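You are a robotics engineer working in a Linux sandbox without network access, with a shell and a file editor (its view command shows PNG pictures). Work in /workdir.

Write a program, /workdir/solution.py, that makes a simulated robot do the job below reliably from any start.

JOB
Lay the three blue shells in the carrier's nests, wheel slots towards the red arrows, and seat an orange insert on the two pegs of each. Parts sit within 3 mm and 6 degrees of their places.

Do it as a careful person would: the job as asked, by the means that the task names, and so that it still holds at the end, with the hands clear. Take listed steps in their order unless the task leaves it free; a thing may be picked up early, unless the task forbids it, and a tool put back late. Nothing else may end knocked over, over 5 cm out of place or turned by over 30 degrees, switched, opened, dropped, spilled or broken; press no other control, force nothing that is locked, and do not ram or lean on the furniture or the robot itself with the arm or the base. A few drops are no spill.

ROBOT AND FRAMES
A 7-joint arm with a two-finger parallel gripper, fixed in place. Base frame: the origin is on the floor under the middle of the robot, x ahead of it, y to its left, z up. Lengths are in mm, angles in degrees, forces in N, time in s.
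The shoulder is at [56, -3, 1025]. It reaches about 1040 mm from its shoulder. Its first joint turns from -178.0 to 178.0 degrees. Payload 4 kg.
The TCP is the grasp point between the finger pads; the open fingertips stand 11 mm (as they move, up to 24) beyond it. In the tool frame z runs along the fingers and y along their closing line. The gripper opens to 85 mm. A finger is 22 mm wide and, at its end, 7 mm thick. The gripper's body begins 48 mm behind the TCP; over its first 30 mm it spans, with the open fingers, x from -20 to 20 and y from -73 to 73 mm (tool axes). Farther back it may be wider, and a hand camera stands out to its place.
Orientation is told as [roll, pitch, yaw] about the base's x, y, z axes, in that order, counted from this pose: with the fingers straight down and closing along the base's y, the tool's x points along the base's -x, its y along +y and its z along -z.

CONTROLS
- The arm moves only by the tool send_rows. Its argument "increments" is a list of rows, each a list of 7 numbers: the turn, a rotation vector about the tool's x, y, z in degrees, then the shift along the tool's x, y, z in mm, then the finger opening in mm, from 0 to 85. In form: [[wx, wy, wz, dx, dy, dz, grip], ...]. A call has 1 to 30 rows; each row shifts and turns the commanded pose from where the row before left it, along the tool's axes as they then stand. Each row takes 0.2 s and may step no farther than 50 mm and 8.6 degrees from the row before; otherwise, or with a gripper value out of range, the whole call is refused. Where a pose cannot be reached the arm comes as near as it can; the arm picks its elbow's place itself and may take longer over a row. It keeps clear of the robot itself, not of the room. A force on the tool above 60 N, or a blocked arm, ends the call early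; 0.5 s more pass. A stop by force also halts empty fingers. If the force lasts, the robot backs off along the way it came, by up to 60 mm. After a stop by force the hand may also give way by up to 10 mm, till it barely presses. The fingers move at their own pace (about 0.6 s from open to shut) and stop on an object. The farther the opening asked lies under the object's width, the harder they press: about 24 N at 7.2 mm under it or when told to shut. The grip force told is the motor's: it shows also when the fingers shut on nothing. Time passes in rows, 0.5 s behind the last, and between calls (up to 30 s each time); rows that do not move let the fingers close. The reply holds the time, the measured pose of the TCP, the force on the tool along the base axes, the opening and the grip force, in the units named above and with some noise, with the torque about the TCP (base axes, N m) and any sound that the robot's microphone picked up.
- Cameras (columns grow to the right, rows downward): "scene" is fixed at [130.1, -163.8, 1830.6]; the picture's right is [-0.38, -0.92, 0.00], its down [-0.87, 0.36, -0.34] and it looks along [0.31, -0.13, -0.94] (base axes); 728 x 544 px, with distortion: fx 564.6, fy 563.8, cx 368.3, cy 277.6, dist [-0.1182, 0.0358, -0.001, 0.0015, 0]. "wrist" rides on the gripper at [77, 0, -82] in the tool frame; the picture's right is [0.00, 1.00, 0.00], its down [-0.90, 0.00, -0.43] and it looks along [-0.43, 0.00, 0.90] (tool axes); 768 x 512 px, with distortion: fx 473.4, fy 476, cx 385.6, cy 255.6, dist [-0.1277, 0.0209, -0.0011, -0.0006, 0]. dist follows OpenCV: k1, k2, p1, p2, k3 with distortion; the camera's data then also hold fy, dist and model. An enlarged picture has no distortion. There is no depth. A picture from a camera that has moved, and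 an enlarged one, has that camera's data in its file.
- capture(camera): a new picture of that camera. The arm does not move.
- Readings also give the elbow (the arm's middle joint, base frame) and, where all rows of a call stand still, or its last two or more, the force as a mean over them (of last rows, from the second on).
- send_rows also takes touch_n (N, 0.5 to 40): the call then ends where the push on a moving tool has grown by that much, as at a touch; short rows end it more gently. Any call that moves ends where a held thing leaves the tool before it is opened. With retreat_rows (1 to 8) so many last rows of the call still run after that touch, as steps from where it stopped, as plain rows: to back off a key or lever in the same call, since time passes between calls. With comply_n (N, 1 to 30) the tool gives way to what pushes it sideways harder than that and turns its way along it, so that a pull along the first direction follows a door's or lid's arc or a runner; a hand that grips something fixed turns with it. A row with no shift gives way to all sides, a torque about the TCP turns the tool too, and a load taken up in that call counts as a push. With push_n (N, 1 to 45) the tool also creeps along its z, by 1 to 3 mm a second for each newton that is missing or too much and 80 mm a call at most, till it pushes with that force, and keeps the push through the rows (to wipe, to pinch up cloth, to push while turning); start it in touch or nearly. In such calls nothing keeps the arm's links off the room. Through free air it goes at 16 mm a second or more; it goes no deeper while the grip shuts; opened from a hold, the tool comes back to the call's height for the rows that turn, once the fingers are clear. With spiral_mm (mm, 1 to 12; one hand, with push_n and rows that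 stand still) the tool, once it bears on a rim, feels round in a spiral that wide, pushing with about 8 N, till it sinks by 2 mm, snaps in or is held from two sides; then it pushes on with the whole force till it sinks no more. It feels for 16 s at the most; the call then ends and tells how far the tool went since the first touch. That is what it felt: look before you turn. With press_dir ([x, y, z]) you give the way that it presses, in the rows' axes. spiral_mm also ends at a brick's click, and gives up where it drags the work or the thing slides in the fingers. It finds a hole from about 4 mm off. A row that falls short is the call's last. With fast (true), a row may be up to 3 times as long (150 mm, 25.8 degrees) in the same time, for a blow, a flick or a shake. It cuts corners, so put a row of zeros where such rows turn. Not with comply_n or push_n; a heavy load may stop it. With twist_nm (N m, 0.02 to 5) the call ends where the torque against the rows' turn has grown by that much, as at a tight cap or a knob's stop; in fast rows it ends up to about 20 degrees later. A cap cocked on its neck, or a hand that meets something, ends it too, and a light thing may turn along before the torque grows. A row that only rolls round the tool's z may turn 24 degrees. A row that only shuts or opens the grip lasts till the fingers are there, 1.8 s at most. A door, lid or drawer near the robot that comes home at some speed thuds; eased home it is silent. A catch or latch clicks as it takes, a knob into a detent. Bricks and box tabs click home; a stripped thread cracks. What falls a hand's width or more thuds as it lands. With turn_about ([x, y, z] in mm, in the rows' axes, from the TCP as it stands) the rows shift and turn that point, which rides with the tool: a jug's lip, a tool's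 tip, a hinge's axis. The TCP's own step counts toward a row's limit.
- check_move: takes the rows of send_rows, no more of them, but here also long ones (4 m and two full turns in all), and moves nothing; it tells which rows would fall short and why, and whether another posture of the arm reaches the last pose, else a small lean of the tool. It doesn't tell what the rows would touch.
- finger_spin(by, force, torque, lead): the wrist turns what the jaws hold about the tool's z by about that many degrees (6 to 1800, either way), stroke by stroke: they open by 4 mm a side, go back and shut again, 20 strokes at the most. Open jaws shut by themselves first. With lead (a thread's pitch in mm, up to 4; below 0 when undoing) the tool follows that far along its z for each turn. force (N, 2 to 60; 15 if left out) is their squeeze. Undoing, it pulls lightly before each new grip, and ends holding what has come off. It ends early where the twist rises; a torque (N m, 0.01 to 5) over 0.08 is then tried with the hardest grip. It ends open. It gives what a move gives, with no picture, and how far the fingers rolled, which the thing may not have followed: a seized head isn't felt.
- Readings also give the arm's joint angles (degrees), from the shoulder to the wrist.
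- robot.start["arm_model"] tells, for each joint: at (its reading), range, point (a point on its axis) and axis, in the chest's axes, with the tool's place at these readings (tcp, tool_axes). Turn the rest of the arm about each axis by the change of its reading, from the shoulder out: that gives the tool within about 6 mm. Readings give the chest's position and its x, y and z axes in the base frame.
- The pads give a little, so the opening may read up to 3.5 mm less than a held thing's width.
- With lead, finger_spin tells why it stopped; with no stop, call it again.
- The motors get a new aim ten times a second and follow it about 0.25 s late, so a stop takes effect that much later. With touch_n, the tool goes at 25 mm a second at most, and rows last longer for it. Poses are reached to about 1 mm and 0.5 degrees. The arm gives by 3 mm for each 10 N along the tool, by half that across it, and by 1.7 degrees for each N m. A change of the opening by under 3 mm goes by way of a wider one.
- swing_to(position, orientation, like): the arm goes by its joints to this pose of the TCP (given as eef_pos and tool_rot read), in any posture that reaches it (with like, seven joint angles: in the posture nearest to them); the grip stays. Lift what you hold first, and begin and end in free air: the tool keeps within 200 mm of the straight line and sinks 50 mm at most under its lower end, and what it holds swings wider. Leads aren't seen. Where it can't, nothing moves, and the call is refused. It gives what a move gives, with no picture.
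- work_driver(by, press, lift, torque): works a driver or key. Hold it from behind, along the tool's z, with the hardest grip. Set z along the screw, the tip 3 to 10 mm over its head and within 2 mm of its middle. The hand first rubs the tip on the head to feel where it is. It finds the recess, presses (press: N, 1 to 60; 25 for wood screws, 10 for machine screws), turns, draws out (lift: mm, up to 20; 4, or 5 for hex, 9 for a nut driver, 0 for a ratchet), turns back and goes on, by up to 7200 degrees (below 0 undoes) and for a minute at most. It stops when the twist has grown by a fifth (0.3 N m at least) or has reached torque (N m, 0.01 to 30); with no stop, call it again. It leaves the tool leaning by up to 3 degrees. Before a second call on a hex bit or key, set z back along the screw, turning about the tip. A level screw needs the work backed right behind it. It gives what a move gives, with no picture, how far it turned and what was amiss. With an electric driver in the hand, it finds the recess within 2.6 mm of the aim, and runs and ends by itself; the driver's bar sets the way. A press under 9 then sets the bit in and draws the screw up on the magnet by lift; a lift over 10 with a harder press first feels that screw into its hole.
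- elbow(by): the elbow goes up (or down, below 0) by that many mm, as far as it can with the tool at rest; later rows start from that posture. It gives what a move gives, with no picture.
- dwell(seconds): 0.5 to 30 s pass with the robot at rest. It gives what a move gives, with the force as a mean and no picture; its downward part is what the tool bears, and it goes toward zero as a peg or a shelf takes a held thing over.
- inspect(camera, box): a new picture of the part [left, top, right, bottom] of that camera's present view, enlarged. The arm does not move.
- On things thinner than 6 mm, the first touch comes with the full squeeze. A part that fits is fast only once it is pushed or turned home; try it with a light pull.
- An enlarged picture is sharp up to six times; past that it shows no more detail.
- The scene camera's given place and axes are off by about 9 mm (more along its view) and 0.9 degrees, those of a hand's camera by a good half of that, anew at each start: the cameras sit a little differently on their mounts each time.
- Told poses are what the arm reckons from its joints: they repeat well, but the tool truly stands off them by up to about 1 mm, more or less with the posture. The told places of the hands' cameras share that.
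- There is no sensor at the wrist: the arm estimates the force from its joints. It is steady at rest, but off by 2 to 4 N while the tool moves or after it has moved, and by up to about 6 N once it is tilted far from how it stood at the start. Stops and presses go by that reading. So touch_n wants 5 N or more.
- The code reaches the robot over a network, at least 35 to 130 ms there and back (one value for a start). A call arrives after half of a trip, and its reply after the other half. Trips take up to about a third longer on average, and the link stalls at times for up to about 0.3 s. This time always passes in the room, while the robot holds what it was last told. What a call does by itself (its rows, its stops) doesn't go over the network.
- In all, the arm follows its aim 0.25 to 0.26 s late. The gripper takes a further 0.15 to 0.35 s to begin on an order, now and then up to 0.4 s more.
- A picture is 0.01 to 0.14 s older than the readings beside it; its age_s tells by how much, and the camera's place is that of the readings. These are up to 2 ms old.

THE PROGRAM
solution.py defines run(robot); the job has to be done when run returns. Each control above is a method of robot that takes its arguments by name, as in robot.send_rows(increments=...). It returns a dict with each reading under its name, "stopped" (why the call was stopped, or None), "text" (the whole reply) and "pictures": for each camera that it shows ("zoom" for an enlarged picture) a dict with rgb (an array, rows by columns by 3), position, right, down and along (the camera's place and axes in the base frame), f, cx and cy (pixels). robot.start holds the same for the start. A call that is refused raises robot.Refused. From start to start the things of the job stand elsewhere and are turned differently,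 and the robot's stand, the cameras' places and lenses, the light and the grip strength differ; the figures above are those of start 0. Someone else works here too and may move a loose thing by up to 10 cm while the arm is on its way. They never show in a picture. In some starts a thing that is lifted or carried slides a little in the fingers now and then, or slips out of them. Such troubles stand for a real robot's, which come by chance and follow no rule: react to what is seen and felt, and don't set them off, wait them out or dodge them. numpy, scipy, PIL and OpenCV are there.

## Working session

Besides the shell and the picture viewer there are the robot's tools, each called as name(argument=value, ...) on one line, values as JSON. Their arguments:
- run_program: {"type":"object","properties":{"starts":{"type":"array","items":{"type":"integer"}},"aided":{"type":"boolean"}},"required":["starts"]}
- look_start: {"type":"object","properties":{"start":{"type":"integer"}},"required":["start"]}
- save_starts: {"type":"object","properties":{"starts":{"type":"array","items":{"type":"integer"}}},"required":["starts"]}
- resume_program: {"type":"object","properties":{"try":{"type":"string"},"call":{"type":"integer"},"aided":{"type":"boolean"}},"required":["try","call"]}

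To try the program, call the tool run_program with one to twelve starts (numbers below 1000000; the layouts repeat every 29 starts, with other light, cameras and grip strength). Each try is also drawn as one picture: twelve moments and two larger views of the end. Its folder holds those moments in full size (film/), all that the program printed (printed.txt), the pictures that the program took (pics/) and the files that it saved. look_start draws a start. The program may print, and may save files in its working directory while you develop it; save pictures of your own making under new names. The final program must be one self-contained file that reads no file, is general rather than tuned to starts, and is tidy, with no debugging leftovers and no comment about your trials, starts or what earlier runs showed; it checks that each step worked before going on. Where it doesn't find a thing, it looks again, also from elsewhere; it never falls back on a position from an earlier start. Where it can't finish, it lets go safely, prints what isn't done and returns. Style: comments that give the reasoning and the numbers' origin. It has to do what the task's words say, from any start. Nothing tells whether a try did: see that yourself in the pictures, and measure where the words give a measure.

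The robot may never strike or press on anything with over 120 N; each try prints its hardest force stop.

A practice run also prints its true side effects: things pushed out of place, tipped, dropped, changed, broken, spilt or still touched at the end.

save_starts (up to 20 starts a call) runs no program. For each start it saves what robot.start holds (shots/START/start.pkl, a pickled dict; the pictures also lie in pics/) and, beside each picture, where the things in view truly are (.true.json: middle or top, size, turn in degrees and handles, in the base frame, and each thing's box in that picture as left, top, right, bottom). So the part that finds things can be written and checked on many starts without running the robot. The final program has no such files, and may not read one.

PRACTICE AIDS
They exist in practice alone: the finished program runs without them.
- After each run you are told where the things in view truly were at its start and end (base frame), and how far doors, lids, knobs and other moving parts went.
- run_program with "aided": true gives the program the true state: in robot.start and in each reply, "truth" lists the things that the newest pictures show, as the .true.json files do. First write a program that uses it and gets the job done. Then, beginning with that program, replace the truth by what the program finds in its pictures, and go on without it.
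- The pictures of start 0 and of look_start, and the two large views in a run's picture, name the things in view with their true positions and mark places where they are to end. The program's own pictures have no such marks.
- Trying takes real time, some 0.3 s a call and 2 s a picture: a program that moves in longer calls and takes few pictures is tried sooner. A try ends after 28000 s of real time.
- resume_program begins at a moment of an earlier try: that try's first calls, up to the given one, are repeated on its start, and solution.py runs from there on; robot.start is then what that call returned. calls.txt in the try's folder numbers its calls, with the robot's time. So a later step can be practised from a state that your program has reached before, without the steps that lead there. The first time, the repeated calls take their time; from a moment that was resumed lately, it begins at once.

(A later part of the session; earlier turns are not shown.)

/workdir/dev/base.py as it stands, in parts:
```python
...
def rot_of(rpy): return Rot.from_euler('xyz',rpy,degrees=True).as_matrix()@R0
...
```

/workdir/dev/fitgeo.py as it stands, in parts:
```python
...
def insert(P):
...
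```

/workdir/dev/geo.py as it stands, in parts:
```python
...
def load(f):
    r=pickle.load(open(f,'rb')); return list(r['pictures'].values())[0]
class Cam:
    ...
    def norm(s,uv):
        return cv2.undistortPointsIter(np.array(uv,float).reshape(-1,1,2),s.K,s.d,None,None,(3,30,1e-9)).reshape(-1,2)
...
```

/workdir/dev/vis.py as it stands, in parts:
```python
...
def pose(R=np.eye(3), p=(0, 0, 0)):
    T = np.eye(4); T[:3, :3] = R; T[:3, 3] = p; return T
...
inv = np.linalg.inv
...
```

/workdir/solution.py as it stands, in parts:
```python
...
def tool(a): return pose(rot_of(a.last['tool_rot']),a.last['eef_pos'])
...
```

```bash
cd /workdir; cat dev/fitgeo.py; echo ------; cat dev/geo.py; echo -----; cat dev/mont.py; tail -40 dev/exp.py
```

```text
import sys; sys.path.insert(0,'dev')
from vis import *
import pickle, glob
from geo import load
a=np.radians(25.47)
NOM=pose(np.array([[0,1,0],[-np.cos(a),0,-np.sin(a)],[-np.sin(a),0,np.cos(a)]]).T,[76.9,0,-81.4])
def mkview(f):
    w=load(f); R=np.array([w['right'],w['down'],w['along']]).T; U,_,V=np.linalg.svd(R)
    v=View(w,pose(U@V,w['position'])@inv(NOM)); v.name=f.split('/')[-1][:-4]; return v
def flat(x,y,z,yaw): return pose(Rot.from_euler('z',yaw,degrees=True).as_matrix(),[x,y,z])
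def ba(P,sig,items,reaches,show=True):
    """P: dict name->array; sig: dict name->prior sigma (missing: fixed); items: (view, shapefn, Tfn, deps)"""
    P0={k:np.array(v,float).copy() for k,v in P.items()}; P={k:v.copy() for k,v in P0.items()}
    off={};n=0
    for k in sig: off[k]=n; n+=P[k].size
    for reach in reaches:
        H=np.zeros((n,n)); g=np.zeros(n); allr=[]
        for v,sf,Tf,deps in items:
            S,q,nr,w=match(v,sf(P),Tf(P),reach)
            if len(S)<5: continue
            def r(sh,T): return np.sum((v.project(apply(T,sh.points(S)[0]))-q)*nr,1)
            sh=sf(P);T=Tf(P);r0=r(sh,T); sc=max(0.4,reach*v.f[0]/abs(T[2,3])/4); w=w/(1+(r0/sc)**2)**2/ (0.5**2*4)
            allr.append(r0[w>0.1]); cols=[];J=[]
            for k in deps:
                if k not in sig: continue
                for i in range(P[k].size):
                    P[k].flat[i]+=1e-3; J.append((r(sf(P) if k.startswith('g') else sh,Tf(P))-r0)/1e-3); P[k].flat[i]-=1e-3; cols.append(off[k]+i)
            J=np.array(J).T; H[np.ix_(cols,cols)]+=J.T@(J*w[:,None]); g[cols]+=J.T@(w*r0)
        for k in sig:
            s=np.broadcast_to(sig[k],P[k].shape).ravel(); i=off[k]+np.arange(P[k].size); H[i,i]+=1/s**2; g[i]+=(P[k]-P0[k]).ravel()/s**2
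        d=-np.linalg.solve(H,g)
        for k in sig: P[k]+=d[off[k]:off[k]+P[k].size].reshape(P[k].shape)
        if show: print(reach,np.median(abs(np.concatenate(allr))).round(3),len(np.concatenate(allr)))
    return P
def draw(v,sh,T,im=None,reach=1,z=1):
    im=cv2.resize(v.rgb[:,:,::-1].astype(np.uint8),None,fx=z,fy=z,interpolation=cv2.INTER_CUBIC) if im is None else im
    S=sh.outline(T); u=v.project(apply(T,sh.points(S)[0]))
    for p in u: cv2.circle(im,tuple(int(round(((c+.5)*z-.5)*16)) for c in p),14,(255,0,255),-1,cv2.LINE_AA,4)
    return im
def carrier(P):
    o=mirror(P['g_no']); b=mirror(P['g_nb']); t=mirror(P['g_nt']); h,pitch=P['g_c']
    return Shape(dark,3,[prism(o+[0,k*pitch],0,h) for k in (-1,0,1)],[[ring(b+[0,k*pitch],0),ring(t+[0,k*pitch],h)] for k in (-1,0,1)])
def fingers(P):
    w,yi,yo,zt=P['g_f']
    return Shape(dark,1,[prism([(-w,s*yi),(w,s*yi),(w,s*yo),(-w,s*yo)],zt-20,zt) for s in (-1,1)])
def insert(P):
    z=P['g_iz']; sol=[]
    for s in (1,-1):
        m=np.array([s,1])
        sol+=[prism(P['g_p1']*m,z[0],z[1]),prism(P['g_p2']*m,z[0],z[1])]
        sol+=[rod(r[:2]*m,r[2:4]*m,mirror(P['g_sec'],0)) for r in P['g_rod'][:,:4]]
        sol+=[prism(circle(*(P['g_knob'][:2]*m),P['g_knob'][2],8),*P['g_knob'][3:])]
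    sol.append(prism(mirror(P['g_sp'],0),z[0],z[2]))
    for V in sol: V[:,2]*=1-P['g_pz'][0]*(V[:,0]/28)**2-P['g_pz'][1]*(V[:,1]/14)**2+P['g_pz'][2]*V[:,1]/14
    return Shape(orange,0.7,sol)
def iholes(P):
    return Shape(lambda c:0,0.5,[],[[ring(circle(s*P['g_h'][0],P['g_h'][1],P['g_h'][2]),P['g_h'][3])] for s in (1,-1)])
def red(c): return c[...,0]/255
def iholes(P):
    return Shape(red,0.5,[],[[ring(circle(s*P['g_h'][0],P['g_h'][1],P['g_h'][2]),P['g_h'][3])] for s in (1,-1)])
def shell(P):
    r0,r1,r2=[ring(mirror(P[k]),z) for k,z in zip(('g_s0','g_s1','g_s2'),(0,P['g_sz'][0],P['g_sz'][1]))]
    r2[:,2]=np.r_[P['g_rz'],P['g_rz'][::-1]]
    hn=1-P['g_sz'][2]/(r2[:,2:]-r1[:,2:]); rn=r1+(r2-r1)*hn
    sol=[np.vstack([r0,r1,rn])]
    def piece(a,b):
        i=int(a); out=[]
        for R in (rn,r2):
            for t in (a-i,b-i):
                q=R[i]+(R[(i+1)%10]-R[i])*t; out+=[q,q*[0.96,0.95,1]]
        return np.array(out)
    n=P['g_sn']
    for a,b in [(0,1),(1,1+n[0]),(1+n[1],2),(2,2+n[2]),(2+n[3],3),(3,4)]:
        q=piece(a,b); sol+=[q,q*[1,-1,1]]
    sol+=[piece(4,5),piece(9,10)]
    return Shape(blue,2,sol)
def tan(c): return (c[...,0]-c[...,2])/(c[...,0]+c[...,2]+30)
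def pegs(P):
    x,y,r,z0,z1,x0=P['g_peg']
    return Shape(tan,0.4,[np.vstack([ring(circle(x0+s*x,y,r*np.cos(a)),z) for a,z in [(0,z0)]+[(a,z1-r+r*np.sin(a)) for a in (0,.5,1,1.4)]]) for s in (-1,1)])
if __name__=='__main__':
    D='runs/005_start0/'
    P=dict(mount=[-4.5,-3.5,6,0.4,0,-0.4],car=[505,-76,770,0],ins=[438,156,778.3,-82],sh=[452,-297,760,-7],
      g_no=[(-52,13.3),(-30.3,27.8),(5,30.6),(35.3,27.6),(54,13.3)],g_nb=[(-38.2,9.8),(-24.7,19.1),(4,21.2),(28,19.1),(38.4,9.8)],g_nt=[(-49.5,11.5),(-28.5,25),(5,27.5),(33.5,25),(51.3,11.5)],g_c=[7,100],
      g_iz=[0.15,3.2,3.3],g_sec=[(0.6,0.3),(0.97,0.9),(0.97,2.7),(0.5,3.3)],g_p1=[(1,-13.7),(12.3,-12.9),(10,-5.4),(1,-5.9)],g_p2=[(18.9,-12.3),(27.3,-5.5),(21.5,-0.5),(14,-5.8)],
      g_rod=[(1.6,9.5,2.3,-6.5,2.9,2.4,1),(5.5,9.5,8.8,-6.5,2.9,2.4,1),(8.4,10,15.6,-5.3,2.9,2.4,1),(11.8,12,22.8,-1.5,2.9,2.4,1)],g_knob=[17.3,5.2,1.8,1,3.5],g_sp=[(11.8,13.9),(13,11.7),(9,9.7),(4,8.8)],g_h=[7,11,1.03,3.6],g_pz=[0.2,0.05,0.05],g_f=[11,42.5,49.5,11],g_peg=[7,11,0.85,1.8,8.5,0],
      g_s0=[(-38,9.5),(-24.5,19),(4,21),(28,19),(38,9.5)],g_s1=[(-55,12),(-33,31),(5,34),(38,30.5),(55,12)],g_s2=[(-61.8,12),(-37.3,34.6),(5.7,40),(43,33.5),(62,13)],g_sz=[11.5,28,3.6],g_rz=[23,26,27.5,26,23],g_sn=[0.09,0.545,0.44,0.9])
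    sig={k:1.5 for k in P}; sig['mount']=[5,5,5,.5,.5,.5]; items=[]
    for k in ('car','ins','sh'): sig[k]=3
    sig['g_sn']=0.05; sig['g_c']=[2,0.001]; sig['g_rod']=[1,.001,1,.001,2,2,2]; sig['g_h']=[.001,.001,1,.001]; sig['g_rz']=5; sig['g_sz']=3; sig['g_nt']=0.5; sig['g_s1']=3
    for f in sorted(glob.glob(D+'c??.pkl')+glob.glob(D+'i??z.pkl')+glob.glob(D+'s??z.pkl')+glob.glob(D+'s??.pkl')):
        v=mkview(f); e='e'+v.name.rstrip('z'); P[e]=np.zeros(6); sig[e]=[.5,.5,.5,.07,.07,.07]
        def mk(o,v=v,e=e): return lambda P: inv(v.tool@nudge(P[e])@NOM@nudge(P['mount']))@flat(*P[o])
        if v.name[0]=='c': items.append((v,carrier,mk('car'),['mount','car',e,'g_no','g_nb','g_nt','g_c']))
        if v.name[0]=='i':
            items.append((v,insert,mk('ins'),['mount','ins',e,'g_iz','g_p1','g_p2','g_rod','g_knob','g_sp','g_pz','g_sec']))
            items.append((v,iholes,mk('ins'),['mount','ins',e,'g_h']))
        if v.name[0]=='s' and v.name[-1]=='z': items.append((v,shell,mk('sh'),['mount','sh',e,'g_s0','g_s1','g_s2','g_sz','g_sn','g_rz']))
        if v.name[0]=='s' and v.name[-1]=='z': items.append((v,pegs,mk('sh'),['mount','sh',e,'g_peg']))
    s1={k:s for k,s in sig.items() if k[0]!='g'}
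    P1=ba(P,s1,items,[3,3,2,2,1.5,1])
    P2=ba(P1,sig,items,[3,3,3,2,2,2,1.5,1.5,1,1,1,0.7,0.7,0.5,0.5,0.5,0.4,0.4])
    np.set_printoptions(suppress=True,precision=2,linewidth=200)
    for k,v in P2.items(): print(k,v.round(2).tolist(),end='\n' if k[0]!='e' else ' ')
    pickle.dump(P2,open('dev/geo.pkl','wb'))
    ims=[draw(v,sf(P2),Tf(P2)) for v,sf,Tf,_ in items if v.name in('i04z','i01z') and sf is not iholes]
    for v,sf,Tf,_ in items:
        if sf is pegs and v.name in('s01z','s05z','s06z','s10z'):
            u=v.project(apply(Tf(P2),[[0,11,5]]))[0].astype(int); im=draw(v,sf(P2),Tf(P2),z=4); ims.append(im[4*u[1]-192:4*u[1]+192,4*u[0]-192:4*u[0]+192])
    cv2.imwrite('/tmp/a.png',np.hstack(ims[:2]))
------
import numpy as np, cv2, pickle, glob, os
from scipy.spatial.transform import Rotation as Rot
from scipy.optimize import least_squares
def load(f):
    r=pickle.load(open(f,'rb')); return list(r['pictures'].values())[0]
class Cam:
    def __init__(s,w,x=np.zeros(6)):
        s.w=w; s.rgb=w['rgb']
        R=np.array([w['right'],w['down'],w['along']]).T; U,_,V=np.linalg.svd(R); s.Rt=U@V; s.pt=np.array(w['position'],float)
        s.K=np.array([[w['f'],0,w['cx']],[0,w.get('fy',w['f']),w['cy']],[0,0,1.]]); s.d=np.array(w.get('dist',np.zeros(5)),float)
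        s.set(x)
    def set(s,x):
        s.R=s.Rt@Rot.from_rotvec(x[3:6],degrees=True).as_matrix(); s.p=s.pt+s.Rt@x[:3]; return s
    def norm(s,uv):
        return cv2.undistortPointsIter(np.array(uv,float).reshape(-1,1,2),s.K,s.d,None,None,(3,30,1e-9)).reshape(-1,2)
    def ray(s,uv):
        n=s.norm(uv); d=np.c_[n,np.ones(len(n))]@s.R.T; return d/np.linalg.norm(d,axis=1)[:,None]
    def proj(s,P):
        q=(np.array(P,float).reshape(-1,3)-s.p)@s.R; x=q[:,0]/q[:,2]; y=q[:,1]/q[:,2]; r=x*x+y*y; k1,k2,p1,p2,k3=s.d
        a=1+r*(k1+r*(k2+r*k3))
        return np.c_[s.K[0,0]*(x*a+2*p1*x*y+p2*(r+2*x*x))+s.K[0,2], s.K[1,1]*(y*a+p1*(r+2*y*y)+2*p2*x*y)+s.K[1,2]]
    def onz(s,uv,z):
        d=s.ray(uv); return s.p+d*((z-s.p[2])/d[:,2])[:,None]
    def ortho(s,O,ex,ey,xr,yr,res):
        xs=np.arange(xr[0],xr[1],res); ys=np.arange(yr[0],yr[1],res); X,Y=np.meshgrid(xs,ys)
        P=np.array(O)+X.reshape(-1,1)*np.array(ex)+Y.reshape(-1,1)*np.array(ey); uv=s.proj(P).astype(np.float32)
        return cv2.remap(s.rgb,uv[:,0].reshape(X.shape),uv[:,1].reshape(X.shape),cv2.INTER_CUBIC)
X0=np.array([-3.6,-2.7,5.5,0.6,-0.2,-0.5])
def grid(im,xr,yr,res,step=10):
    im=np.ascontiguousarray(im[:,:,::-1]); ov=im.copy()
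    for x in np.arange(np.ceil(xr[0]/step)*step,xr[1],step):
        u=int(round((x-xr[0])/res)); cv2.line(ov,(u,0),(u,im.shape[0]),(0,0,255) if x==0 else (0,255,255),1); cv2.putText(im,'%g'%x,(u+2,12),0,0.4,(255,255,255),1);cv2.putText(ov,'%g'%x,(u+2,12),0,0.4,(255,255,255),1)
    for y in np.arange(np.ceil(yr[0]/step)*step,yr[1],step):
        v=int(round((y-yr[0])/res)); cv2.line(ov,(0,v),(im.shape[1],v),(0,0,255) if y==0 else (0,255,255),1); cv2.putText(im,'%g'%y,(2,v-2),0,0.4,(255,255,255),1);cv2.putText(ov,'%g'%y,(2,v-2),0,0.4,(255,255,255),1)
    return cv2.addWeighted(im,0.7,ov,0.3,0)
def axes(yaw):
    a=np.radians(yaw); return np.array([np.cos(a),np.sin(a),0]),np.array([-np.sin(a),np.cos(a),0])
-----
import sys,cv2,numpy as np
out=sys.argv[1]; cols=int(sys.argv[2]); w=int(sys.argv[3]); fs=sys.argv[4:]
ims=[]
for f in fs:
    im=cv2.imread(f); h=int(w*im.shape[0]/im.shape[1]); im=cv2.resize(im,(w,h),interpolation=cv2.INTER_AREA if w<im.shape[1] else cv2.INTER_CUBIC)
    cv2.putText(im,f.split('/')[-1],(5,16),0,0.5,(0,255,255),1); ims.append(im)
H=max(i.shape[0] for i in ims)
ims=[np.pad(i,((0,H-i.shape[0]),(0,0),(0,0))) for i in ims]
while len(ims)%cols: ims.append(np.zeros_like(ims[0]))
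cv2.imwrite(out,np.vstack([np.hstack(ims[i:i+cols]) for i in range(0,len(ims),cols)]))
            prism([(18.91, -12.72), (27.64, -5.94), (21.9, -0.44), (14.08, -5.99)], 0.3, 3.5),
            prism(circle(17.39, 5.32, 1.81, 8), 0.86, 3.5),
            rod((1.68, 9.5), (2.36, -6.5), section), rod((5.57, 9.5), (8.85, -6.5), section),
            rod((8.41, 10), (15.61, -5.3), section), rod((11.87, 12), (22.97, -1.5), section)]
    solids = half + [s * [-1, 1, 1] for s in half]
    solids.append(prism(mirror([(11.75, 13.94), (13.66, 11.56), (8.53, 9.85), (4.06, 8.99)], 0), 0.3, 3.45))
    for s in solids:
        s[:, 2] *= 1 - 0.4 * (s[:, 0] / 28) ** 2 - 0.08 * (s[:, 1] / 14) ** 2 + 0.09 * s[:, 1] / 14
    return Shape(orange, 0.7, solids)
INSERT = insert_shape()
HOLES = Shape(red, 0.4, [], [[ring(circle(x, 11, 1.06), 3.6)] for x in (-7, 7)])
PEGS = Shape(tan, 0.3, [np.vstack([ring(circle(x, 11, r), z) for r, z in [(0.75, 2.5), (0.75, 6.7), (0.65, 7.05), (0.4, 7.3), (0.1, 7.4)]]) for x in (-7, 7)])
def solve(sightings, sigma, reaches):
    sigma = np.array(sigma, float); x = np.zeros(len(sigma)); free = np.flatnonzero(sigma > 0)
    for reach in reaches:
        H, g, hits = np.diag(sigma[free] ** -2.0), x[free] / sigma[free] ** 2, []
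        for view, shape, place in sightings:
            T = place(x); S, q, n, w = match(view, shape, T, reach)
            if len(S) == 0: hits.append(0); continue
            P = shape.points(S)[0]
            def miss(T): return np.sum((view.project(apply(T, P)) - q) * n, 1)
            r = miss(T); px = view.f[0] / np.median(apply(T, P)[:, 2])
            hits.append(np.mean((abs(r) < max(1.0, 0.3 * px)) & (w > 0.1)))
            w = w / (1 + (r / max(0.5, reach * px / 3)) ** 2) ** 2
            J = np.array([(miss(place(x + 1e-3 * np.eye(len(x))[i])) - r) / 1e-3 for i in free]).T
            H += J.T @ (J * w[:, None]); g = g + J.T @ (w * r)
        x[free] -= np.linalg.solve(H, g)
    return x, hits

a_=np.radians(25.47)
NOM=pose(np.array([[0,1,0],[-np.cos(a_),0,-np.sin(a_)],[-np.sin(a_),0,np.cos(a_)]]).T,[76.9,0,-81.4])
MOUNT=NOM@nudge([-4.93,-3.13,6.15,0.48,0.15,-0.43])
def flat(x,y,z,yaw): return pose(Rot.from_euler('z',yaw,degrees=True).as_matrix(),[x,y,z])
def tool(a): return pose(rot_of(a.last['tool_rot']),a.last['eef_pos'])
def see(a,name,box=None):
    r=a.snap(name,box=box); return View(list(r['pictures'].values())[0],tool(a))
def tr(r,*names):
    for o in r['truth']:
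        if o['name'] in names: print('   T',o['name'],o['centre'],o['yaw'],o['tilt'],o['foot_top_z'])
def show(T): return np.r_[T[:3,3],Rot.from_matrix(T[:3,:3]).as_euler('xyz',degrees=True)].round(2).tolist()
```

View /workdir/start0/pics/000_scene.png

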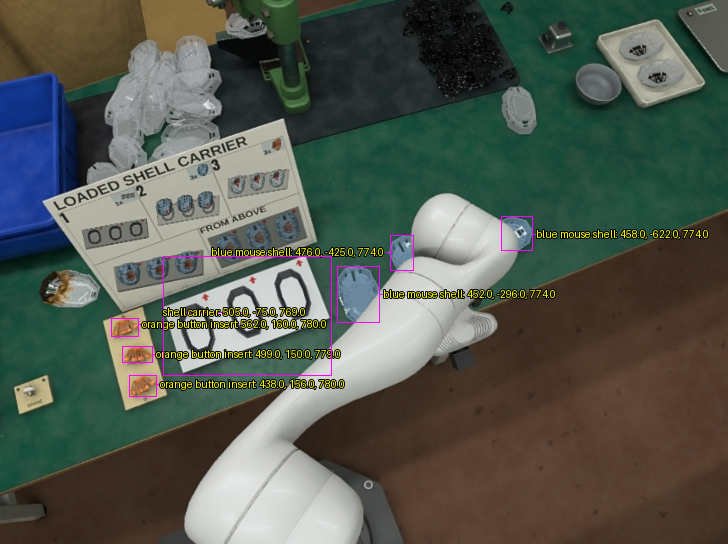

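```bash
cd /workdir; python3 - <<'E'
import json,glob,pickle,numpy as np
for s in range(29):
    things={}
    for f in sorted(glob.glob(f'shots/{s}/pics/*.true.json')):
        d=json.load(open(f))
        L=d if isinstance(d,list) else d.get('things',d)
        for o in L: things[(o['name'],tuple(o['centre']))]=o
    st=pickle.load(open(f'shots/{s}/start.pkl','rb'))
    car=[o for o in things.values() if 'carrier' in o['name']]
    sh=[o for o in things.values() if o['name']=='blue mouse shell']
    print(s,st['eef_pos'],st['tool_rot'][2],'car',[(o['centre'][:2],o['yaw']) for o in car],'sh',[(int(o['centre'][0]),int(o['centre'][1]),int(o['yaw']),int(np.hypot(o['centre'][0]-60,o['centre'][1]))) for o in sh])
print([ (o['name'],o['centre'],o['size']) for o in things.values()])
print(st.keys()); print(st['arm_model'])
E
python3 dev/mont.py /tmp/a.png 3 600 shots/{1,2,4,6,15,21}/pics/000_scene.png
```

```text
0 [301.3, -347.6, 1019.7] 0.1 car [([505.0, -75.0], -90.0)] sh [(452, -296, -7, 491), (476, -425, 9, 594), (458, -622, 96, 738)]
1 [480.0, -256.3, 1017.2] 0.1 car [([505.0, -125.0], -90.0)] sh [(463, -374, -1, 549), (518, -475, 178, 659), (562, -619, -52, 796)]
2 [-53.7, -456.6, 1030.7] 0.0 car [] sh [(184, -465, -54, 481), (111, -546, -43, 548), (5, -669, 128, 671)]
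3 [126.8, -424.2, 1058.3] 0.1 car [] sh [(464, -366, -170, 545), (567, -495, -25, 708), (544, -665, 138, 822)]
4 [521.6, -152.9, 1023.2] 0.0 car [([455.0, -75.0], -90.0)] sh [(543, -599, 106, 769), (477, -416, -174, 589), (366, -584, 135, 659)]
5 [426.0, -173.9, 1095.4] -0.2 car [([455.0, -75.0], -90.0)] sh [(433, -305, 2, 481), (420, -417, -3, 550), (416, -584, 78, 683)]
6 [97.8, -406.4, 1031.4] 0.0 car [] sh [(377, -293, 68, 431), (509, -330, -98, 557), (408, -531, 137, 634)]
7 [438.7, -137.1, 1105.9] 0.2 car [([455.0, -75.0], -90.0)] sh [(455, -303, 1, 497), (420, -402, -2, 539), (483, -553, 15, 696)]
8 [415.0, -198.2, 1076.9] 0.0 car [([555.0, -75.0], -90.0)] sh [(513, -322, -13, 555), (594, -463, 35, 706), (599, -637, 72, 834)]
9 [543.4, -3.8, 1012.5] 0.0 car [([455.0, -125.0], -90.0)] sh [(441, -340, -7, 510), (486, -460, 12, 626), (415, -619, 64, 713)]
10 [451.9, 82.9, 1034.2] 0.0 car [([555.0, -75.0], -90.0)] sh [(591, -391, 83, 659), (459, -488, 97, 630), (638, -567, -104, 809)]
11 [543.3, -10.1, 1000.1] 0.1 car [([455.0, -25.0], -90.0)] sh [(380, -327, -169, 457), (532, -401, 66, 619), (458, -575, 121, 699)]
12 [25.0, -441.8, 1008.3] 0.0 car [] sh [(457, -421, -10, 578), (517, -539, -7, 706), (506, -702, 13, 831)]
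13 [222.0, -401.8, 1047.1] -0.1 car [([410.0, -375.0], -135.0)] sh [(256, -538, -56, 572), (155, -651, -46, 657), (88, -756, -46, 756)]
14 [352.6, -271.4, 1073.2] 0.0 car [([555.0, -75.0], -90.0)] sh [(540, -317, 17, 575), (546, -452, 170, 663), (499, -599, 143, 742)]
15 [459.0, -26.7, 1101.3] -0.1 car [] sh [(436, 298, 39, 479), (600, 272, 85, 604), (720, 106, 43, 668)]
16 [512.5, -180.5, 1020.5] 0.0 car [([555.0, -75.0], -90.0)] sh [(485, -305, -4, 523), (545, -418, -2, 640), (552, -608, 34, 782)]
17 [427.3, -335.3, 1058.6] 0.0 car [([505.0, -125.0], -90.0)] sh [(443, -345, -10, 515), (484, -461, -4, 626), (441, -631, 111, 737)]
18 [85.4, -452.0, 1012.7] -0.1 car [([445.0, -410.0], -135.0)] sh [(273, -553, -46, 592), (183, -619, -49, 631), (59, -740, 112, 740)]
19 [458.9, -32.8, 1051.4] 0.0 car [([555.0, -75.0], -90.0)] sh [(510, -304, -9, 543), (588, -485, 65, 716), (445, -578, 77, 694)]
20 [288.4, -353.6, 1008.0] 0.0 car [([375.0, -339.0], -135.0)] sh [(190, -467, -51, 484), (102, -547, 135, 548), (37, -712, 111, 712)]
21 [456.0, -59.7, 1044.5] 0.1 car [([555.0, -125.0], -90.0)] sh [(503, -355, -8, 567), (629, -499, -93, 756), (485, -555, 84, 699)]
22 [482.3, -64.3, 1017.0] -0.3 car [([505.0, -75.0], -90.0)] sh [(469, -301, -10, 507), (519, -424, -6, 624), (535, -627, -102, 786)]
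23 [86.7, -366.0, 1098.7] 0.2 car [] sh [(442, -245, -8, 453), (518, -394, 12, 604), (486, -578, -67, 718)]
24 [523.3, -146.2, 1020.4] 0.0 car [([555.0, -75.0], -90.0)] sh [(559, -306, -156, 585), (517, -459, 0, 647), (527, -599, 179, 759)]
25 [509.8, -20.6, 1043.2] -0.1 car [([505.0, -125.0], -90.0)] sh [(418, -468, -158, 589), (578, -412, -171, 661), (480, -667, 62, 788)]
26 [269.5, -372.4, 1094.3] 0.0 car [] sh [(514, -361, -179, 580), (481, -477, -169, 636), (560, -659, -75, 827)]
27 [483.7, -247.8, 1053.3] 0.0 car [([505.0, -75.0], -90.0)] sh [(488, -303, -8, 524), (464, -426, -5, 587), (460, -595, -147, 716)]
28 [-36.0, -374.4, 1092.4] 0.0 car [] sh [(106, -438, 67, 440), (179, -648, 176, 658), (-5, -602, 10, 605)]
[('blue mouse shell', [106.0, -438.0, 774.0], [128.0, 80.0, 28.0]), ('orange button insert', [494.0, -126.0, 780.0], [56.0, 28.0, 4.0]), ('blue mouse shell', [179.0, -648.0, 774.0], [128.0, 80.0, 28.0]), ('orange button insert', [537.0, -170.0, 780.0], [56.0, 28.0, 4.0]), ('blue mouse shell', [-5.0, -602.0, 774.0], [128.0, 80.0, 28.0]), ('orange button insert', [581.0, -214.0, 780.0], [56.0, 28.0, 4.0])]
dict_keys(['stopped', 'text', 'time', 'eef_pos', 'tool_rot', 'ft_force', 'ft_torque', 'opening', 'grip_force', 'joint angles', 'elbow', 'chest position', 'chest axes', 'pictures', 'arm_model'])
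{'at': [-104.87, 10.2, -0.35, 86.56, 0.04, 83.27, -75.46], 'range': [[-175.0, 175.0], [-126.0, 126.0], [-175.0, 175.0], [2.0, 145.0], [-175.0, 175.0], [-117.0, 117.0], [-175.0, 175.0]], 'point': [[60.0, 0.0, -128.4], [54.8, 1.4, 0.0], [39.1, -33.0, 207.1], [35.7, -70.6, 414.1], [-10.0, -272.6, 389.6], [-36.2, -374.4, 377.1], [-36.0, -374.4, 209.7]], 'axis': [[0.0, 0.0, 1.0], [0.9665, -0.2566, 0.0], [0.0454, 0.1712, -0.9842], [0.968, -0.2508, 0.0011], [0.2489, 0.9614, 0.1177], [0.9681, -0.2507, 0.0003], [-0.0004, -0.0004, 1.0]], 'slides': [False, False, False, False, False, False, False], 'tcp': [-35.9, -374.4, 67.6], 'tool_axes': [[-1.0, -0.0003, -0.0004], [-0.0003, 1.0, 0.0004], [0.0004, 0.0004, -1.0]]}
```

View /tmp/a.png

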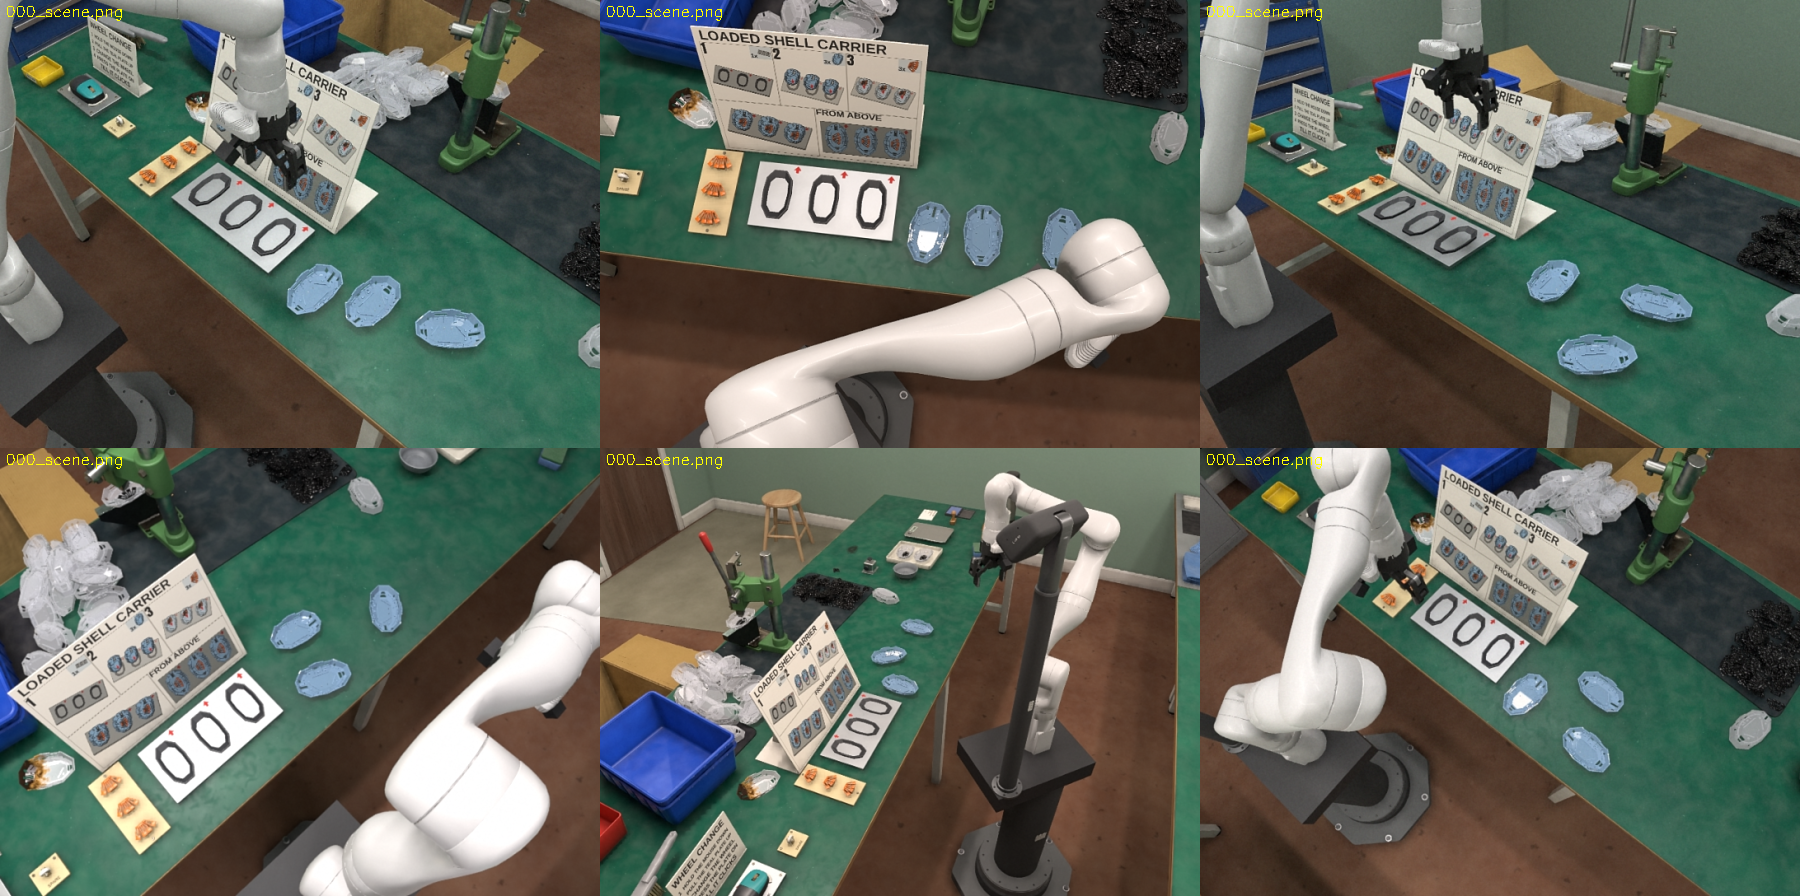

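```bash
cd /workdir; python3 - <<'E'
import sys; sys.path.insert(0,'dev')
from vis import *
import pickle,glob
from base import rot_of
np.set_printoptions(suppress=True,precision=3,linewidth=200)
for s in (0,1,2,3,9,15,21):
    st=pickle.load(open(f'shots/{s}/start.pkl','rb')); w=st['pictures']['wrist']
    T=pose(rot_of(st['tool_rot']),st['eef_pos']); C=pose(np.array([w['right'],w['down'],w['along']]).T,w['position'])
    M=inv(T)@C; print(s,M[:3,3],M[:3,2],M[:3,0],st['joint angles'],st['chest position'],w['f'],w['cx'],w['dist'])
print({k:v for k,v in w.items() if k!='rgb'})
for n in ('c00','c01','i01','i01z','s01','s01z'):
    r=pickle.load(open(f'runs/005_start0/{n}.pkl','rb')); w=list(r['pictures'].values())[0]
    print(n,[k for k in r],{k:v for k,v in w.items() if k!='rgb'},w['rgb'].shape)
E
cat dev/fing.py; ls runs/007_start0 runs/007_start0/pics | head -60; head -5 runs/007_start0/calls.txt
```

```text
0 [ 77.3     0.235 -81.4  ] [-0.43  -0.001  0.903] [0.002 1.    0.002] [-55.1, 17.2, 0.4, 90.9, -0.1, 71.9, -124.4] [-0.1, -0.2, 1024.8] 473.4 385.6 [-0.128  0.021 -0.001 -0.001  0.   ]
1 [ 76.716  -0.008 -81.568] [-0.429 -0.     0.903] [-0.001  1.    -0.   ] [-10.9, 28.1, 33.7, 78.6, -15.6, 77.7, -135.1] [-0.2, -0.0, 1024.8] 473.4 385.6 [-0.128  0.021 -0.001 -0.001  0.   ]
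2 [ 77.1   0.5 -81.2] [-0.43  -0.002  0.903] [-0.001  1.     0.002] [-103.6, 23.0, 0.8, 80.3, -0.3, 76.7, -75.6] [-0.0, -0.0, 1024.7] 473.4 385.6 [-0.128  0.021 -0.001 -0.001  0.   ]
3 [ 77.001  -0.366 -81.5  ] [-0.431  0.     0.903] [ 0.  1. -0.] [-80.9, 16.7, 0.5, 84.3, -0.2, 79.0, -98.6] [0.0, 0.1, 1024.8] 473.4 385.6 [-0.128  0.021 -0.001 -0.001  0.   ]
9 [ 76.5  -0.3 -81.4] [-0.429  0.001  0.903] [ 0.001  1.    -0.001] [-30.7, 34.8, -53.4, 78.7, 27.7, 80.1, 157.7] [0.0, 0.1, 1024.7] 473.4 385.6 [-0.128  0.021 -0.001 -0.001  0.   ]
15 [ 77.058  -0.135 -81.335] [-0.43   0.001  0.903] [ 0.     1.    -0.001] [123.9, -41.6, 78.8, 84.4, 41.7, 101.5, 141.3] [0.1, 0.0, 1024.5] 473.4 385.6 [-0.128  0.021 -0.001 -0.001  0.   ]
21 [ 76.123   0.156 -79.367] [-0.429 -0.001  0.903] [-0.001  1.     0.001] [119.2, -47.4, 78.2, 93.3, 46.7, 96.4, 140.5] [0.0, -0.1, 1024.8] 473.4 385.6 [-0.128  0.021 -0.001 -0.001  0.   ]
{'position': array([ 379.6,  -59.4, 1123.6]), 'right': array([-0.001,  1.   , -0.004]), 'down': array([0.902, 0.003, 0.432]), 'along': array([ 0.432, -0.004, -0.902]), 'f': 473.4, 'cx': 385.6, 'cy': 255.6, 'fy': 476.0, 'dist': array([-0.128,  0.021, -0.001, -0.001,  0.   ]), 'model': 'radial', 'age_s': 0.078}
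c00 ['stopped', 'text', 'taken', 'truth', 'pictures'] {'position': array([ 489.7,   37.2, 1007.3]), 'right': array([ 1.   , -0.002, -0.001]), 'down': array([-0.001, -0.9  ,  0.436]), 'along': array([-0.001, -0.436, -0.9  ]), 'f': 473.4, 'cx': 385.6, 'cy': 255.6, 'fy': 476.0, 'dist': array([-0.128,  0.021, -0.001, -0.001,  0.   ]), 'model': 'radial', 'age_s': 0.046} (512, 768, 3)
c01 ['stopped', 'text', 'taken', 'truth', 'pictures'] {'position': array([ 490.1,  -72.5, 1013.2]), 'right': array([ 1., -0., -0.]), 'down': array([-0.  , -1.  ,  0.01]), 'along': array([-0.  , -0.01, -1.  ]), 'f': 473.4, 'cx': 385.6, 'cy': 255.6, 'fy': 476.0, 'dist': array([-0.128,  0.021, -0.001, -0.001,  0.   ]), 'model': 'radial', 'age_s': 0.045} (512, 768, 3)
i01 ['stopped', 'text', 'taken', 'truth', 'pictures'] {'position': array([323.5,  91. , 870.3]), 'right': array([-0.499,  0.867, -0.004]), 'down': array([0.493, 0.287, 0.821]), 'along': array([ 0.712,  0.408, -0.571]), 'f': 473.4, 'cx': 385.6, 'cy': 255.6, 'fy': 476.0, 'dist': array([-0.128,  0.021, -0.001, -0.001,  0.   ]), 'model': 'radial', 'age_s': 0.048} (512, 768, 3)
i01z ['stopped', 'text', '3.46 times; it has an f, cx and cy of its own', 'truth', 'pictures'] {'position': array([323.5,  91. , 870.3]), 'right': array([-0.499,  0.867, -0.004]), 'down': array([0.493, 0.287, 0.821]), 'along': array([ 0.712,  0.408, -0.571]), 'f': 1639.9, 'cx': 389.5, 'cy': 254.3, 'age_s': 0.031} (512, 768, 3)
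s01 ['stopped', 'text', 'taken', 'truth', 'pictures'] {'position': array([ 297. , -295.9,  901. ]), 'right': array([-0.002,  1.   , -0.005]), 'down': array([0.636, 0.005, 0.771]), 'along': array([ 0.771, -0.002, -0.636]), 'f': 473.4, 'cx': 385.6, 'cy': 255.6, 'fy': 476.0, 'dist': array([-0.128,  0.021, -0.001, -0.001,  0.   ]), 'model': 'radial', 'age_s': 0.03} (512, 768, 3)
s01z ['stopped', 'text', '1.73 times; it has an f, cx and cy of its own', 'truth', 'pictures'] {'position': array([ 297. , -295.9,  901. ]), 'right': array([-0.002,  1.   , -0.005]), 'down': array([0.636, 0.005, 0.771]), 'along': array([ 0.771, -0.002, -0.636]), 'f': 818.7, 'cx': 386.5, 'cy': 254.6, 'age_s': 0.033} (512, 768, 3)
import sys; sys.path.insert(0,'dev')
from fitgeo import *
P=pickle.load(open('dev/geo.pkl','rb'))
D='runs/005_start0/'
vs=[mkview(f) for f in sorted(glob.glob(D+'c??.pkl')+glob.glob(D+'i??.pkl'))]
v=vs[0]; v.rgb=np.percentile(np.stack([q.rgb for q in vs]),85,axis=0).astype(np.float32)
def fingers(P):
    w,yi,yo,zt,c,x0=P['g_f']
    return Shape(dark,1,[[(x0+x,s*y,z) for y in (yi,yo) for x,z in [(-w,zt-25),(w,zt-25),(w,zt-c),(w-c,zt),(c-w,zt),(-w,zt-c)]] for s in (-1,1)])
P['g_f']=np.array([11,42.5,49.5,11,1.5,0]); P['gy']=np.zeros(6)
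Tf=lambda P: inv(NOM@nudge(P['mount']))@nudge(P['gy'])
Q=ba(P,{'g_f':2,'gy':[.001,2,.001,.001,.001,.001]},[(v,fingers,Tf,['g_f','gy'])],[2,2,1.5,1,1,.7,.5])
print(Q['g_f'],Q['gy'])
v.rgb=np.clip((v.rgb/255)**0.6*255,0,255)
im=draw(v,fingers(Q),Tf(Q),z=4)
cv2.imwrite('/tmp/a.png',np.hstack([im[4*350:,4*70:4*260],im[4*350:,4*550:4*740]]))
runs/007_start0:
calls.txt
film
film.png
h0.pkl
h1.pkl
h2.pkl
h3.pkl
pics
printed.txt
solution.py
w0.pkl
w1.pkl
w2.pkl
w3.pkl
x.pkl

runs/007_start0/pics:
000_scene.json
000_scene.png
000_wrist.json
000_wrist.png
002_wrist.json
002_wrist.png
007_wrist.json
007_wrist.png
010_wrist.json
010_wrist.png
011_zoom.json
011_zoom.png
012_wrist.json
012_wrist.png
015_wrist.json
015_wrist.png
019_wrist.json
019_wrist.png
021_wrist.json
021_wrist.png
026_wrist.json
026_wrist.png
029_wrist.json
029_wrist.png
030_zoom.json
030_zoom.png
031_wrist.json
031_wrist.png
034_wrist.json
034_wrist.png
038_wrist.json
038_wrist.png
040_wrist.json
040_wrist.png
045_wrist.json
045_wrist.png
048_wrist.json
048_wrist.png
049_zoom.json
049_zoom.png
050_wrist.json
050_wrist.png
1 1.7 s send_rows
2 1.8 s capture
3 5.4 s send_rows
4 8.1 s send_rows
5 9.4 s send_rows
```

```bash
mkdir -p /workdir/src; cd /workdir; cat > dev/arm1.py <<'E'
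import numpy as np, cv2, pickle
from scipy.spatial.transform import Rotation as Rot
inv = np.linalg.inv
DOWN = np.diag([-1.0, 1.0, -1.0])
def pose(R=np.eye(3), p=(0, 0, 0)):
    T = np.eye(4); T[:3, :3] = R; T[:3, 3] = p; return T
def spin(v): return Rot.from_rotvec(v, degrees=True).as_matrix()
def flat(x, y, z, yaw=0.0): return pose(spin([0, 0, yaw]), [x, y, z])
def apply(T, P): return np.asarray(P, float) @ T[:3, :3].T + T[:3, 3]
def wrap(a): return (a + 180) % 360 - 180
def upright(p, yaw, lean=(0,0,0)): return pose(spin(lean) @ spin([0, 0, yaw]) @ DOWN, p)
def split(R):
    axis = np.cross([0, 0, 1], R[:, 2]); s = np.linalg.norm(axis)
    lean = axis / max(s, 1e-9) * np.degrees(np.arctan2(s, R[2, 2]))
    Z = spin(lean).T @ R
    return np.degrees(np.arctan2(Z[1, 0], Z[0, 0])), lean
class Arm:
    def __init__(s, robot):
        s.robot = robot; s.note(robot.start); s.fingers = 85.0
        m=robot.start['arm_model']; s.shoulder=np.array([m['point'][0][0],m['point'][0][1],robot.start['chest position'][2]])
    def note(s, r):
        s.reply = r; s.tool = pose(Rot.from_euler('xyz', r['tool_rot'], degrees=True).as_matrix() @ DOWN, r['eef_pos']); return r
    def bearing(s,T):
        d=apply(T,[0,0,-309.5])-s.shoulder; return np.degrees(np.arctan2(d[1],d[0]))
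    def twist(s,T): return wrap(split(T[:3,:3]@DOWN)[0]-s.bearing(T)-180)
    def go(s, T, step=45, settle=1, turn=8, **feel):
        A=s.tool; y0,l0=split(A[:3,:3]@DOWN); y1,l1=split(T[:3,:3]@DOWN)
        q7=s.reply['joint angles'][6]; w0=q7+wrap(s.twist(A)-q7); dy=wrap(y1-y0)
        w1=w0+dy-wrap(s.bearing(T)-s.bearing(A))
        if abs(w1)>feel.pop('lim',190): dy-=360*np.sign(w1)
        d=T[:3,3]-A[:3,3]
        n=int(np.ceil(max(np.linalg.norm(d)/step,(abs(dy)+np.linalg.norm(l1-l0))/turn,1e-6)))
        way=[upright(A[:3,3]+d*t,y0+dy*t,l0+(l1-l0)*t) for t in np.linspace(0,1,n+1)]
        rows=[]
        for a,b in zip(way,way[1:]):
            D=inv(a)@b; rows.append([*Rot.from_matrix(D[:3,:3]).as_rotvec(degrees=True).tolist(),*D[:3,3].tolist(),s.fingers])
        if turn>8.6: rows=[[0,0,-dy/n,0,0,0,s.fingers]]*n
        rows+=[[0]*6+[s.fingers]]*settle
        for i in range(0,len(rows),30):
            s.note(s.robot.send_rows(increments=rows[i:i+30],**feel))
            if s.reply['stopped']: break
        s.log('go',T); return s.reply
    def log(s,w,T=None):
        L=s.reply; print(w,'' if T is None else (np.round(s.tool[:3,3]-T[:3,3],1).tolist(),round(float(s.twist(T)))),L['eef_pos'],L['tool_rot'],'F',L['ft_force'],'op',L['opening'],(L['stopped'] or '')[:60],'t',L['time'],np.round(L['joint angles']).astype(int).tolist())
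    def grip(s,g,n=1):
        s.fingers=float(g); s.note(s.robot.send_rows(increments=[[0]*6+[s.fingers]]*n)); s.log('grip')
    def snap(s,name,box=None,cam='wrist'):
        r=s.robot.capture(camera=cam) if box is None else s.robot.inspect(camera=cam,box=box)
        r['tool']=s.tool; pickle.dump(r,open(name+'.pkl','wb')); return r
    def home(s):
        A=s.tool; az=np.arctan2(A[1,3],A[0,3]-60); p=[60+300*np.cos(az),300*np.sin(az),1150]; az=np.degrees(az)
        s.go(pose(A[:3,:3],p))
        s.note(s.robot.swing_to(position=p,orientation=[0,0,float(wrap(az+180))],like=[az,5,0,75,0,100,0])); s.log('swing'); return az
E
cat dev/arm1.py > solution.py; cat >> solution.py <<'E'
def run(robot):
    a=Arm(robot); az=a.home()
    a.go(upright([455,-125,1150],180)); a.go(upright([440,-125,900],180))
    a.go(upright([440,-125,900],20),turn=22)
    a.go(upright([440,-125,900],180),turn=22)
    a.go(upright([440,-125,900],20))
    a.note(robot.elbow(by=300)); a.log('elbow'); print(a.reply['text'])
    a.go(upright([440,0,900],0))
    a.go(upright([440,25,900],-4))
    a.go(upright([440,25,850],-4))
    a.note(robot.elbow(by=300)); a.log('elbow')
    a.go(upright([440,0,900],180))
    a.note(robot.elbow(by=300)); a.log('elbow')
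    a.go(upright([440,0,900],355))
    a.go(upright([440,-25,900],365),lim=200)
    a.go(upright([440,-25,850],365),lim=200)
    a.go(upright([440,-125,900],180))
    a.note(robot.elbow(by=300)); a.log('elbow')
    print(robot.check_move(increments=[[0,0,0,300,0,0,85],[0,0,0,300,0,0,85]]))
    # does the carrier give way?
    a.grip(0); a.go(upright([345,-125,900],180)); a.go(upright([345,-125,789],180)); a.snap('before')
    a.go(upright([380,-125,789],180),step=2,touch_n=15); a.go(upright([345,-125,789],180)); a.go(upright([345,-125,900],180))
    a.go(upright([345,110,900],180)); a.go(upright([325,110,900],180)); a.go(upright([325,110,786],180)); a.go(upright([360,110,786],180),step=2,touch_n=15); a.go(upright([325,110,786],180));a.go(upright([325,110,900],180))
    a.go(upright([440,-125,900],0)); a.go(upright([520,-125,900],0)); a.go(upright([580,-125,900],0),step=2,touch_n=10); a.go(upright([440,-125,900],0)); a.snap('after',cam='scene')
E
```

```text
(no output)
```

run_program(starts=[9], aided=true)

```text
start 9: the program ran to its end; ended at 91 s after 39 calls; force stops 0; side effects: none; picture: runs/008_start9/film.png
truly, at the start (base frame, mm): blue mouse shell middle [441.0, -340.0, 774.0], turned -7.0 degrees; orange button insert middle [388.0, 110.0, 780.0], turned -88.0 degrees; blue mouse shell middle [486.0, -460.0, 774.0], turned 12.0 degrees; orange button insert middle [446.0, 96.0, 778.0], turned -92.0 degrees; blue mouse shell middle [415.0, -619.0, 774.0], turned 64.0 degrees; orange button insert middle [512.0, 117.0, 780.0], turned -90.0 degrees; leaflet middle [627.0, -100.0, 902.0], turned -90.0 degrees; shell carrier middle [455.0, -125.0, 769.0], turned -90.0 degrees; scorched mouse shell middle [630.0, 200.0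, 774.0], turned 62.0 degrees; mouse shell middle [759.0, -142.0, 782.0], turned 62.0 degrees; mouse shell middle [818.0, -61.0, 793.0], turned 107.0 degrees; mouse shell middle [848.0, -108.0, 808.0], turned 105.0 degrees; new scroll wheel middle [456.0, 320.0, 781.0], turned -90.0 degrees; mouse shell middle [883.0, -132.0, 783.0], turned 80.0 degrees
truly, at the end (base frame, mm): blue mouse shell middle [441.0, -340.0, 774.0], turned -7.0 degrees; orange button insert middle [388.0, 110.0, 780.0], turned -88.0 degrees; blue mouse shell middle [486.0, -460.0, 774.0], turned 12.0 degrees; orange button insert middle [446.0, 96.0, 778.0], turned -92.0 degrees; blue mouse shell middle [415.0, -619.0, 774.0], turned 64.0 degrees; orange button insert middle [512.0, 117.0, 780.0], turned -90.0 degrees; shell carrier middle [455.0, -125.0, 769.0], turned -90.0 degrees; leaflet middle [627.0, -100.0, 902.0], turned -90.0 degrees; mouse shell middle [759.0, -142.0, 782.0], turned 62.0 degrees; mouse shell middle [818.0, -61.0, 793.0], turned 107.0 degrees; mouse shell middle [848.0, -108.0, 808.0], turned 105.0 degrees
64.0, 822.0]}, {'name': 'scorched mouse shell', 'centre': [630.0, 200.0, 774.0], 'size': [128.0, 80.0, 28.0], 'yaw': 62.0, 'tilt': 0, 'foot_top_z': [760.0, 788.0]}, {'name': 'mouse shell', 'centre': [848.0, -108.0, 808.0], 'size': [128.0, 80.0, 28.0], 'yaw': 105.0, 'tilt': 146, 'foot_top_z': [754.0, 861.0]}], 'pictures': {}}
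grip  [439.9, -126.5, 901.2] [-0.2, 0.0, 179.9] F [-1.1, 0.2, 2.1] op 0.0  t 54.2 [-24, 23, -7, 108, 3, 50, 16]
go ([0.1, 0.9, -0.4], 24) [345.1, -124.1, 899.6] [0.2, 0.1, 179.9] F [0.2, 0.2, 1.8] op 0.0  t 55.6 [-29, 13, -6, 123, 2, 44, 21]
go ([0.1, -0.2, 0.1], 24) [345.1, -125.2, 789.1] [-0.2, 0.1, 180.0] F [-0.2, -0.4, 1.7] op 0.0  t 57.3 [-27, 29, -4, 131, 5, 20, 19]
go ([-7.4, -0.1, -0.2], 21) [372.6, -125.1, 788.8] [-0.2, -0.8, 179.9] F [-10.7, -2.1, 4.9] op 0.0  t 61.8 [-25, 31, -4, 126, 5, 25, 17]
go ([6.7, 0.1, -0.2], 24) [351.7, -124.9, 788.8] [0.5, 0.6, -179.6] F [-0.1, 1.0, 1.6] op 0.0  t 62.8 [-26, 29, -3, 130, 6, 20, 18]
go ([0.1, -0.5, 0.7], 24) [345.1, -125.5, 900.7] [-0.3, 0.0, 179.9] F [0.2, -1.3, 3.0] op 0.0  t 64.2 [-30, 13, -7, 123, 2, 44, 22]
go ([-0.2, 0.5, -1.0], -21) [344.8, 110.5, 899.0] [0.0, 0.0, 179.9] F [0.0, 1.5, 2.0] op 0.0  t 66.2 [6, 13, -18, 124, 6, 44, -27]
go ([0.6, -1.0, -0.2], -23) [325.6, 109.0, 899.8] [-0.1, 0.0, 179.9] F [-0.9, -0.5, 2.1] op 0.0  t 67.2 [6, 11, -18, 127, 5, 43, -28]
go ([-0.7, -0.1, 0.2], -23) [324.3, 109.9, 786.2] [0.2, 0.0, -179.7] F [-0.4, -0.6, 2.1] op 0.0  t 68.6 [15, 28, -9, 135, 16, 17, -38]
go ([-16.0, -0.3, 0.1], -20) [344.0, 109.7, 786.1] [0.1, -0.5, -179.8] F [-0.6, 1.3, 1.1] op 0.0 stopped in row 16: the force on the tool changed by as much  t 72.4 [12, 30, -12, 132, 17, 20, -38]
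go ([1.1, 0.1, 0.0], -23) [326.1, 110.1, 786.0] [-0.1, 0.4, 179.7] F [0.0, 0.4, 0.6] op 0.0  t 73.4 [14, 28, -10, 135, 18, 17, -41]
go ([-0.9, 0.3, 0.1], -23) [324.1, 110.3, 900.1] [-0.1, 0.4, 179.7] F [0.4, -0.2, 1.7] op 0.0  t 74.8 [4, 11, -21, 127, 6, 43, -29]
go ([1.0, 0.5, -0.4], -162) [441.0, -124.5, 899.6] [0.0, 0.3, 0.4] F [-0.6, 1.0, 2.2] op 0.0  t 80.2 [0, 24, 25, 108, -12, 51, -149]
go ([0.8, 0.2, 0.2], -165) [520.8, -124.8, 900.2] [0.0, 0.4, -0.1] F [-0.4, 0.3, 1.2] op 0.0  t 81.4 [0, 32, 24, 93, -15, 58, -152]
go ([0.4, 0.2, 0.4], -166) [580.4, -124.8, 900.4] [-0.3, -0.1, -0.1] F [0.3, 0.7, 1.7] op 0.0  t 88.8 [-1, 39, 22, 81, -15, 63, -155]
go ([-0.4, -0.3, -0.5], -162) [439.6, -125.3, 899.5] [0.2, -0.4, -0.2] F [-0.1, 0.6, 1.0] op 0.0  t 90.4 [0, 23, 25, 109, -13, 50, -149]
```

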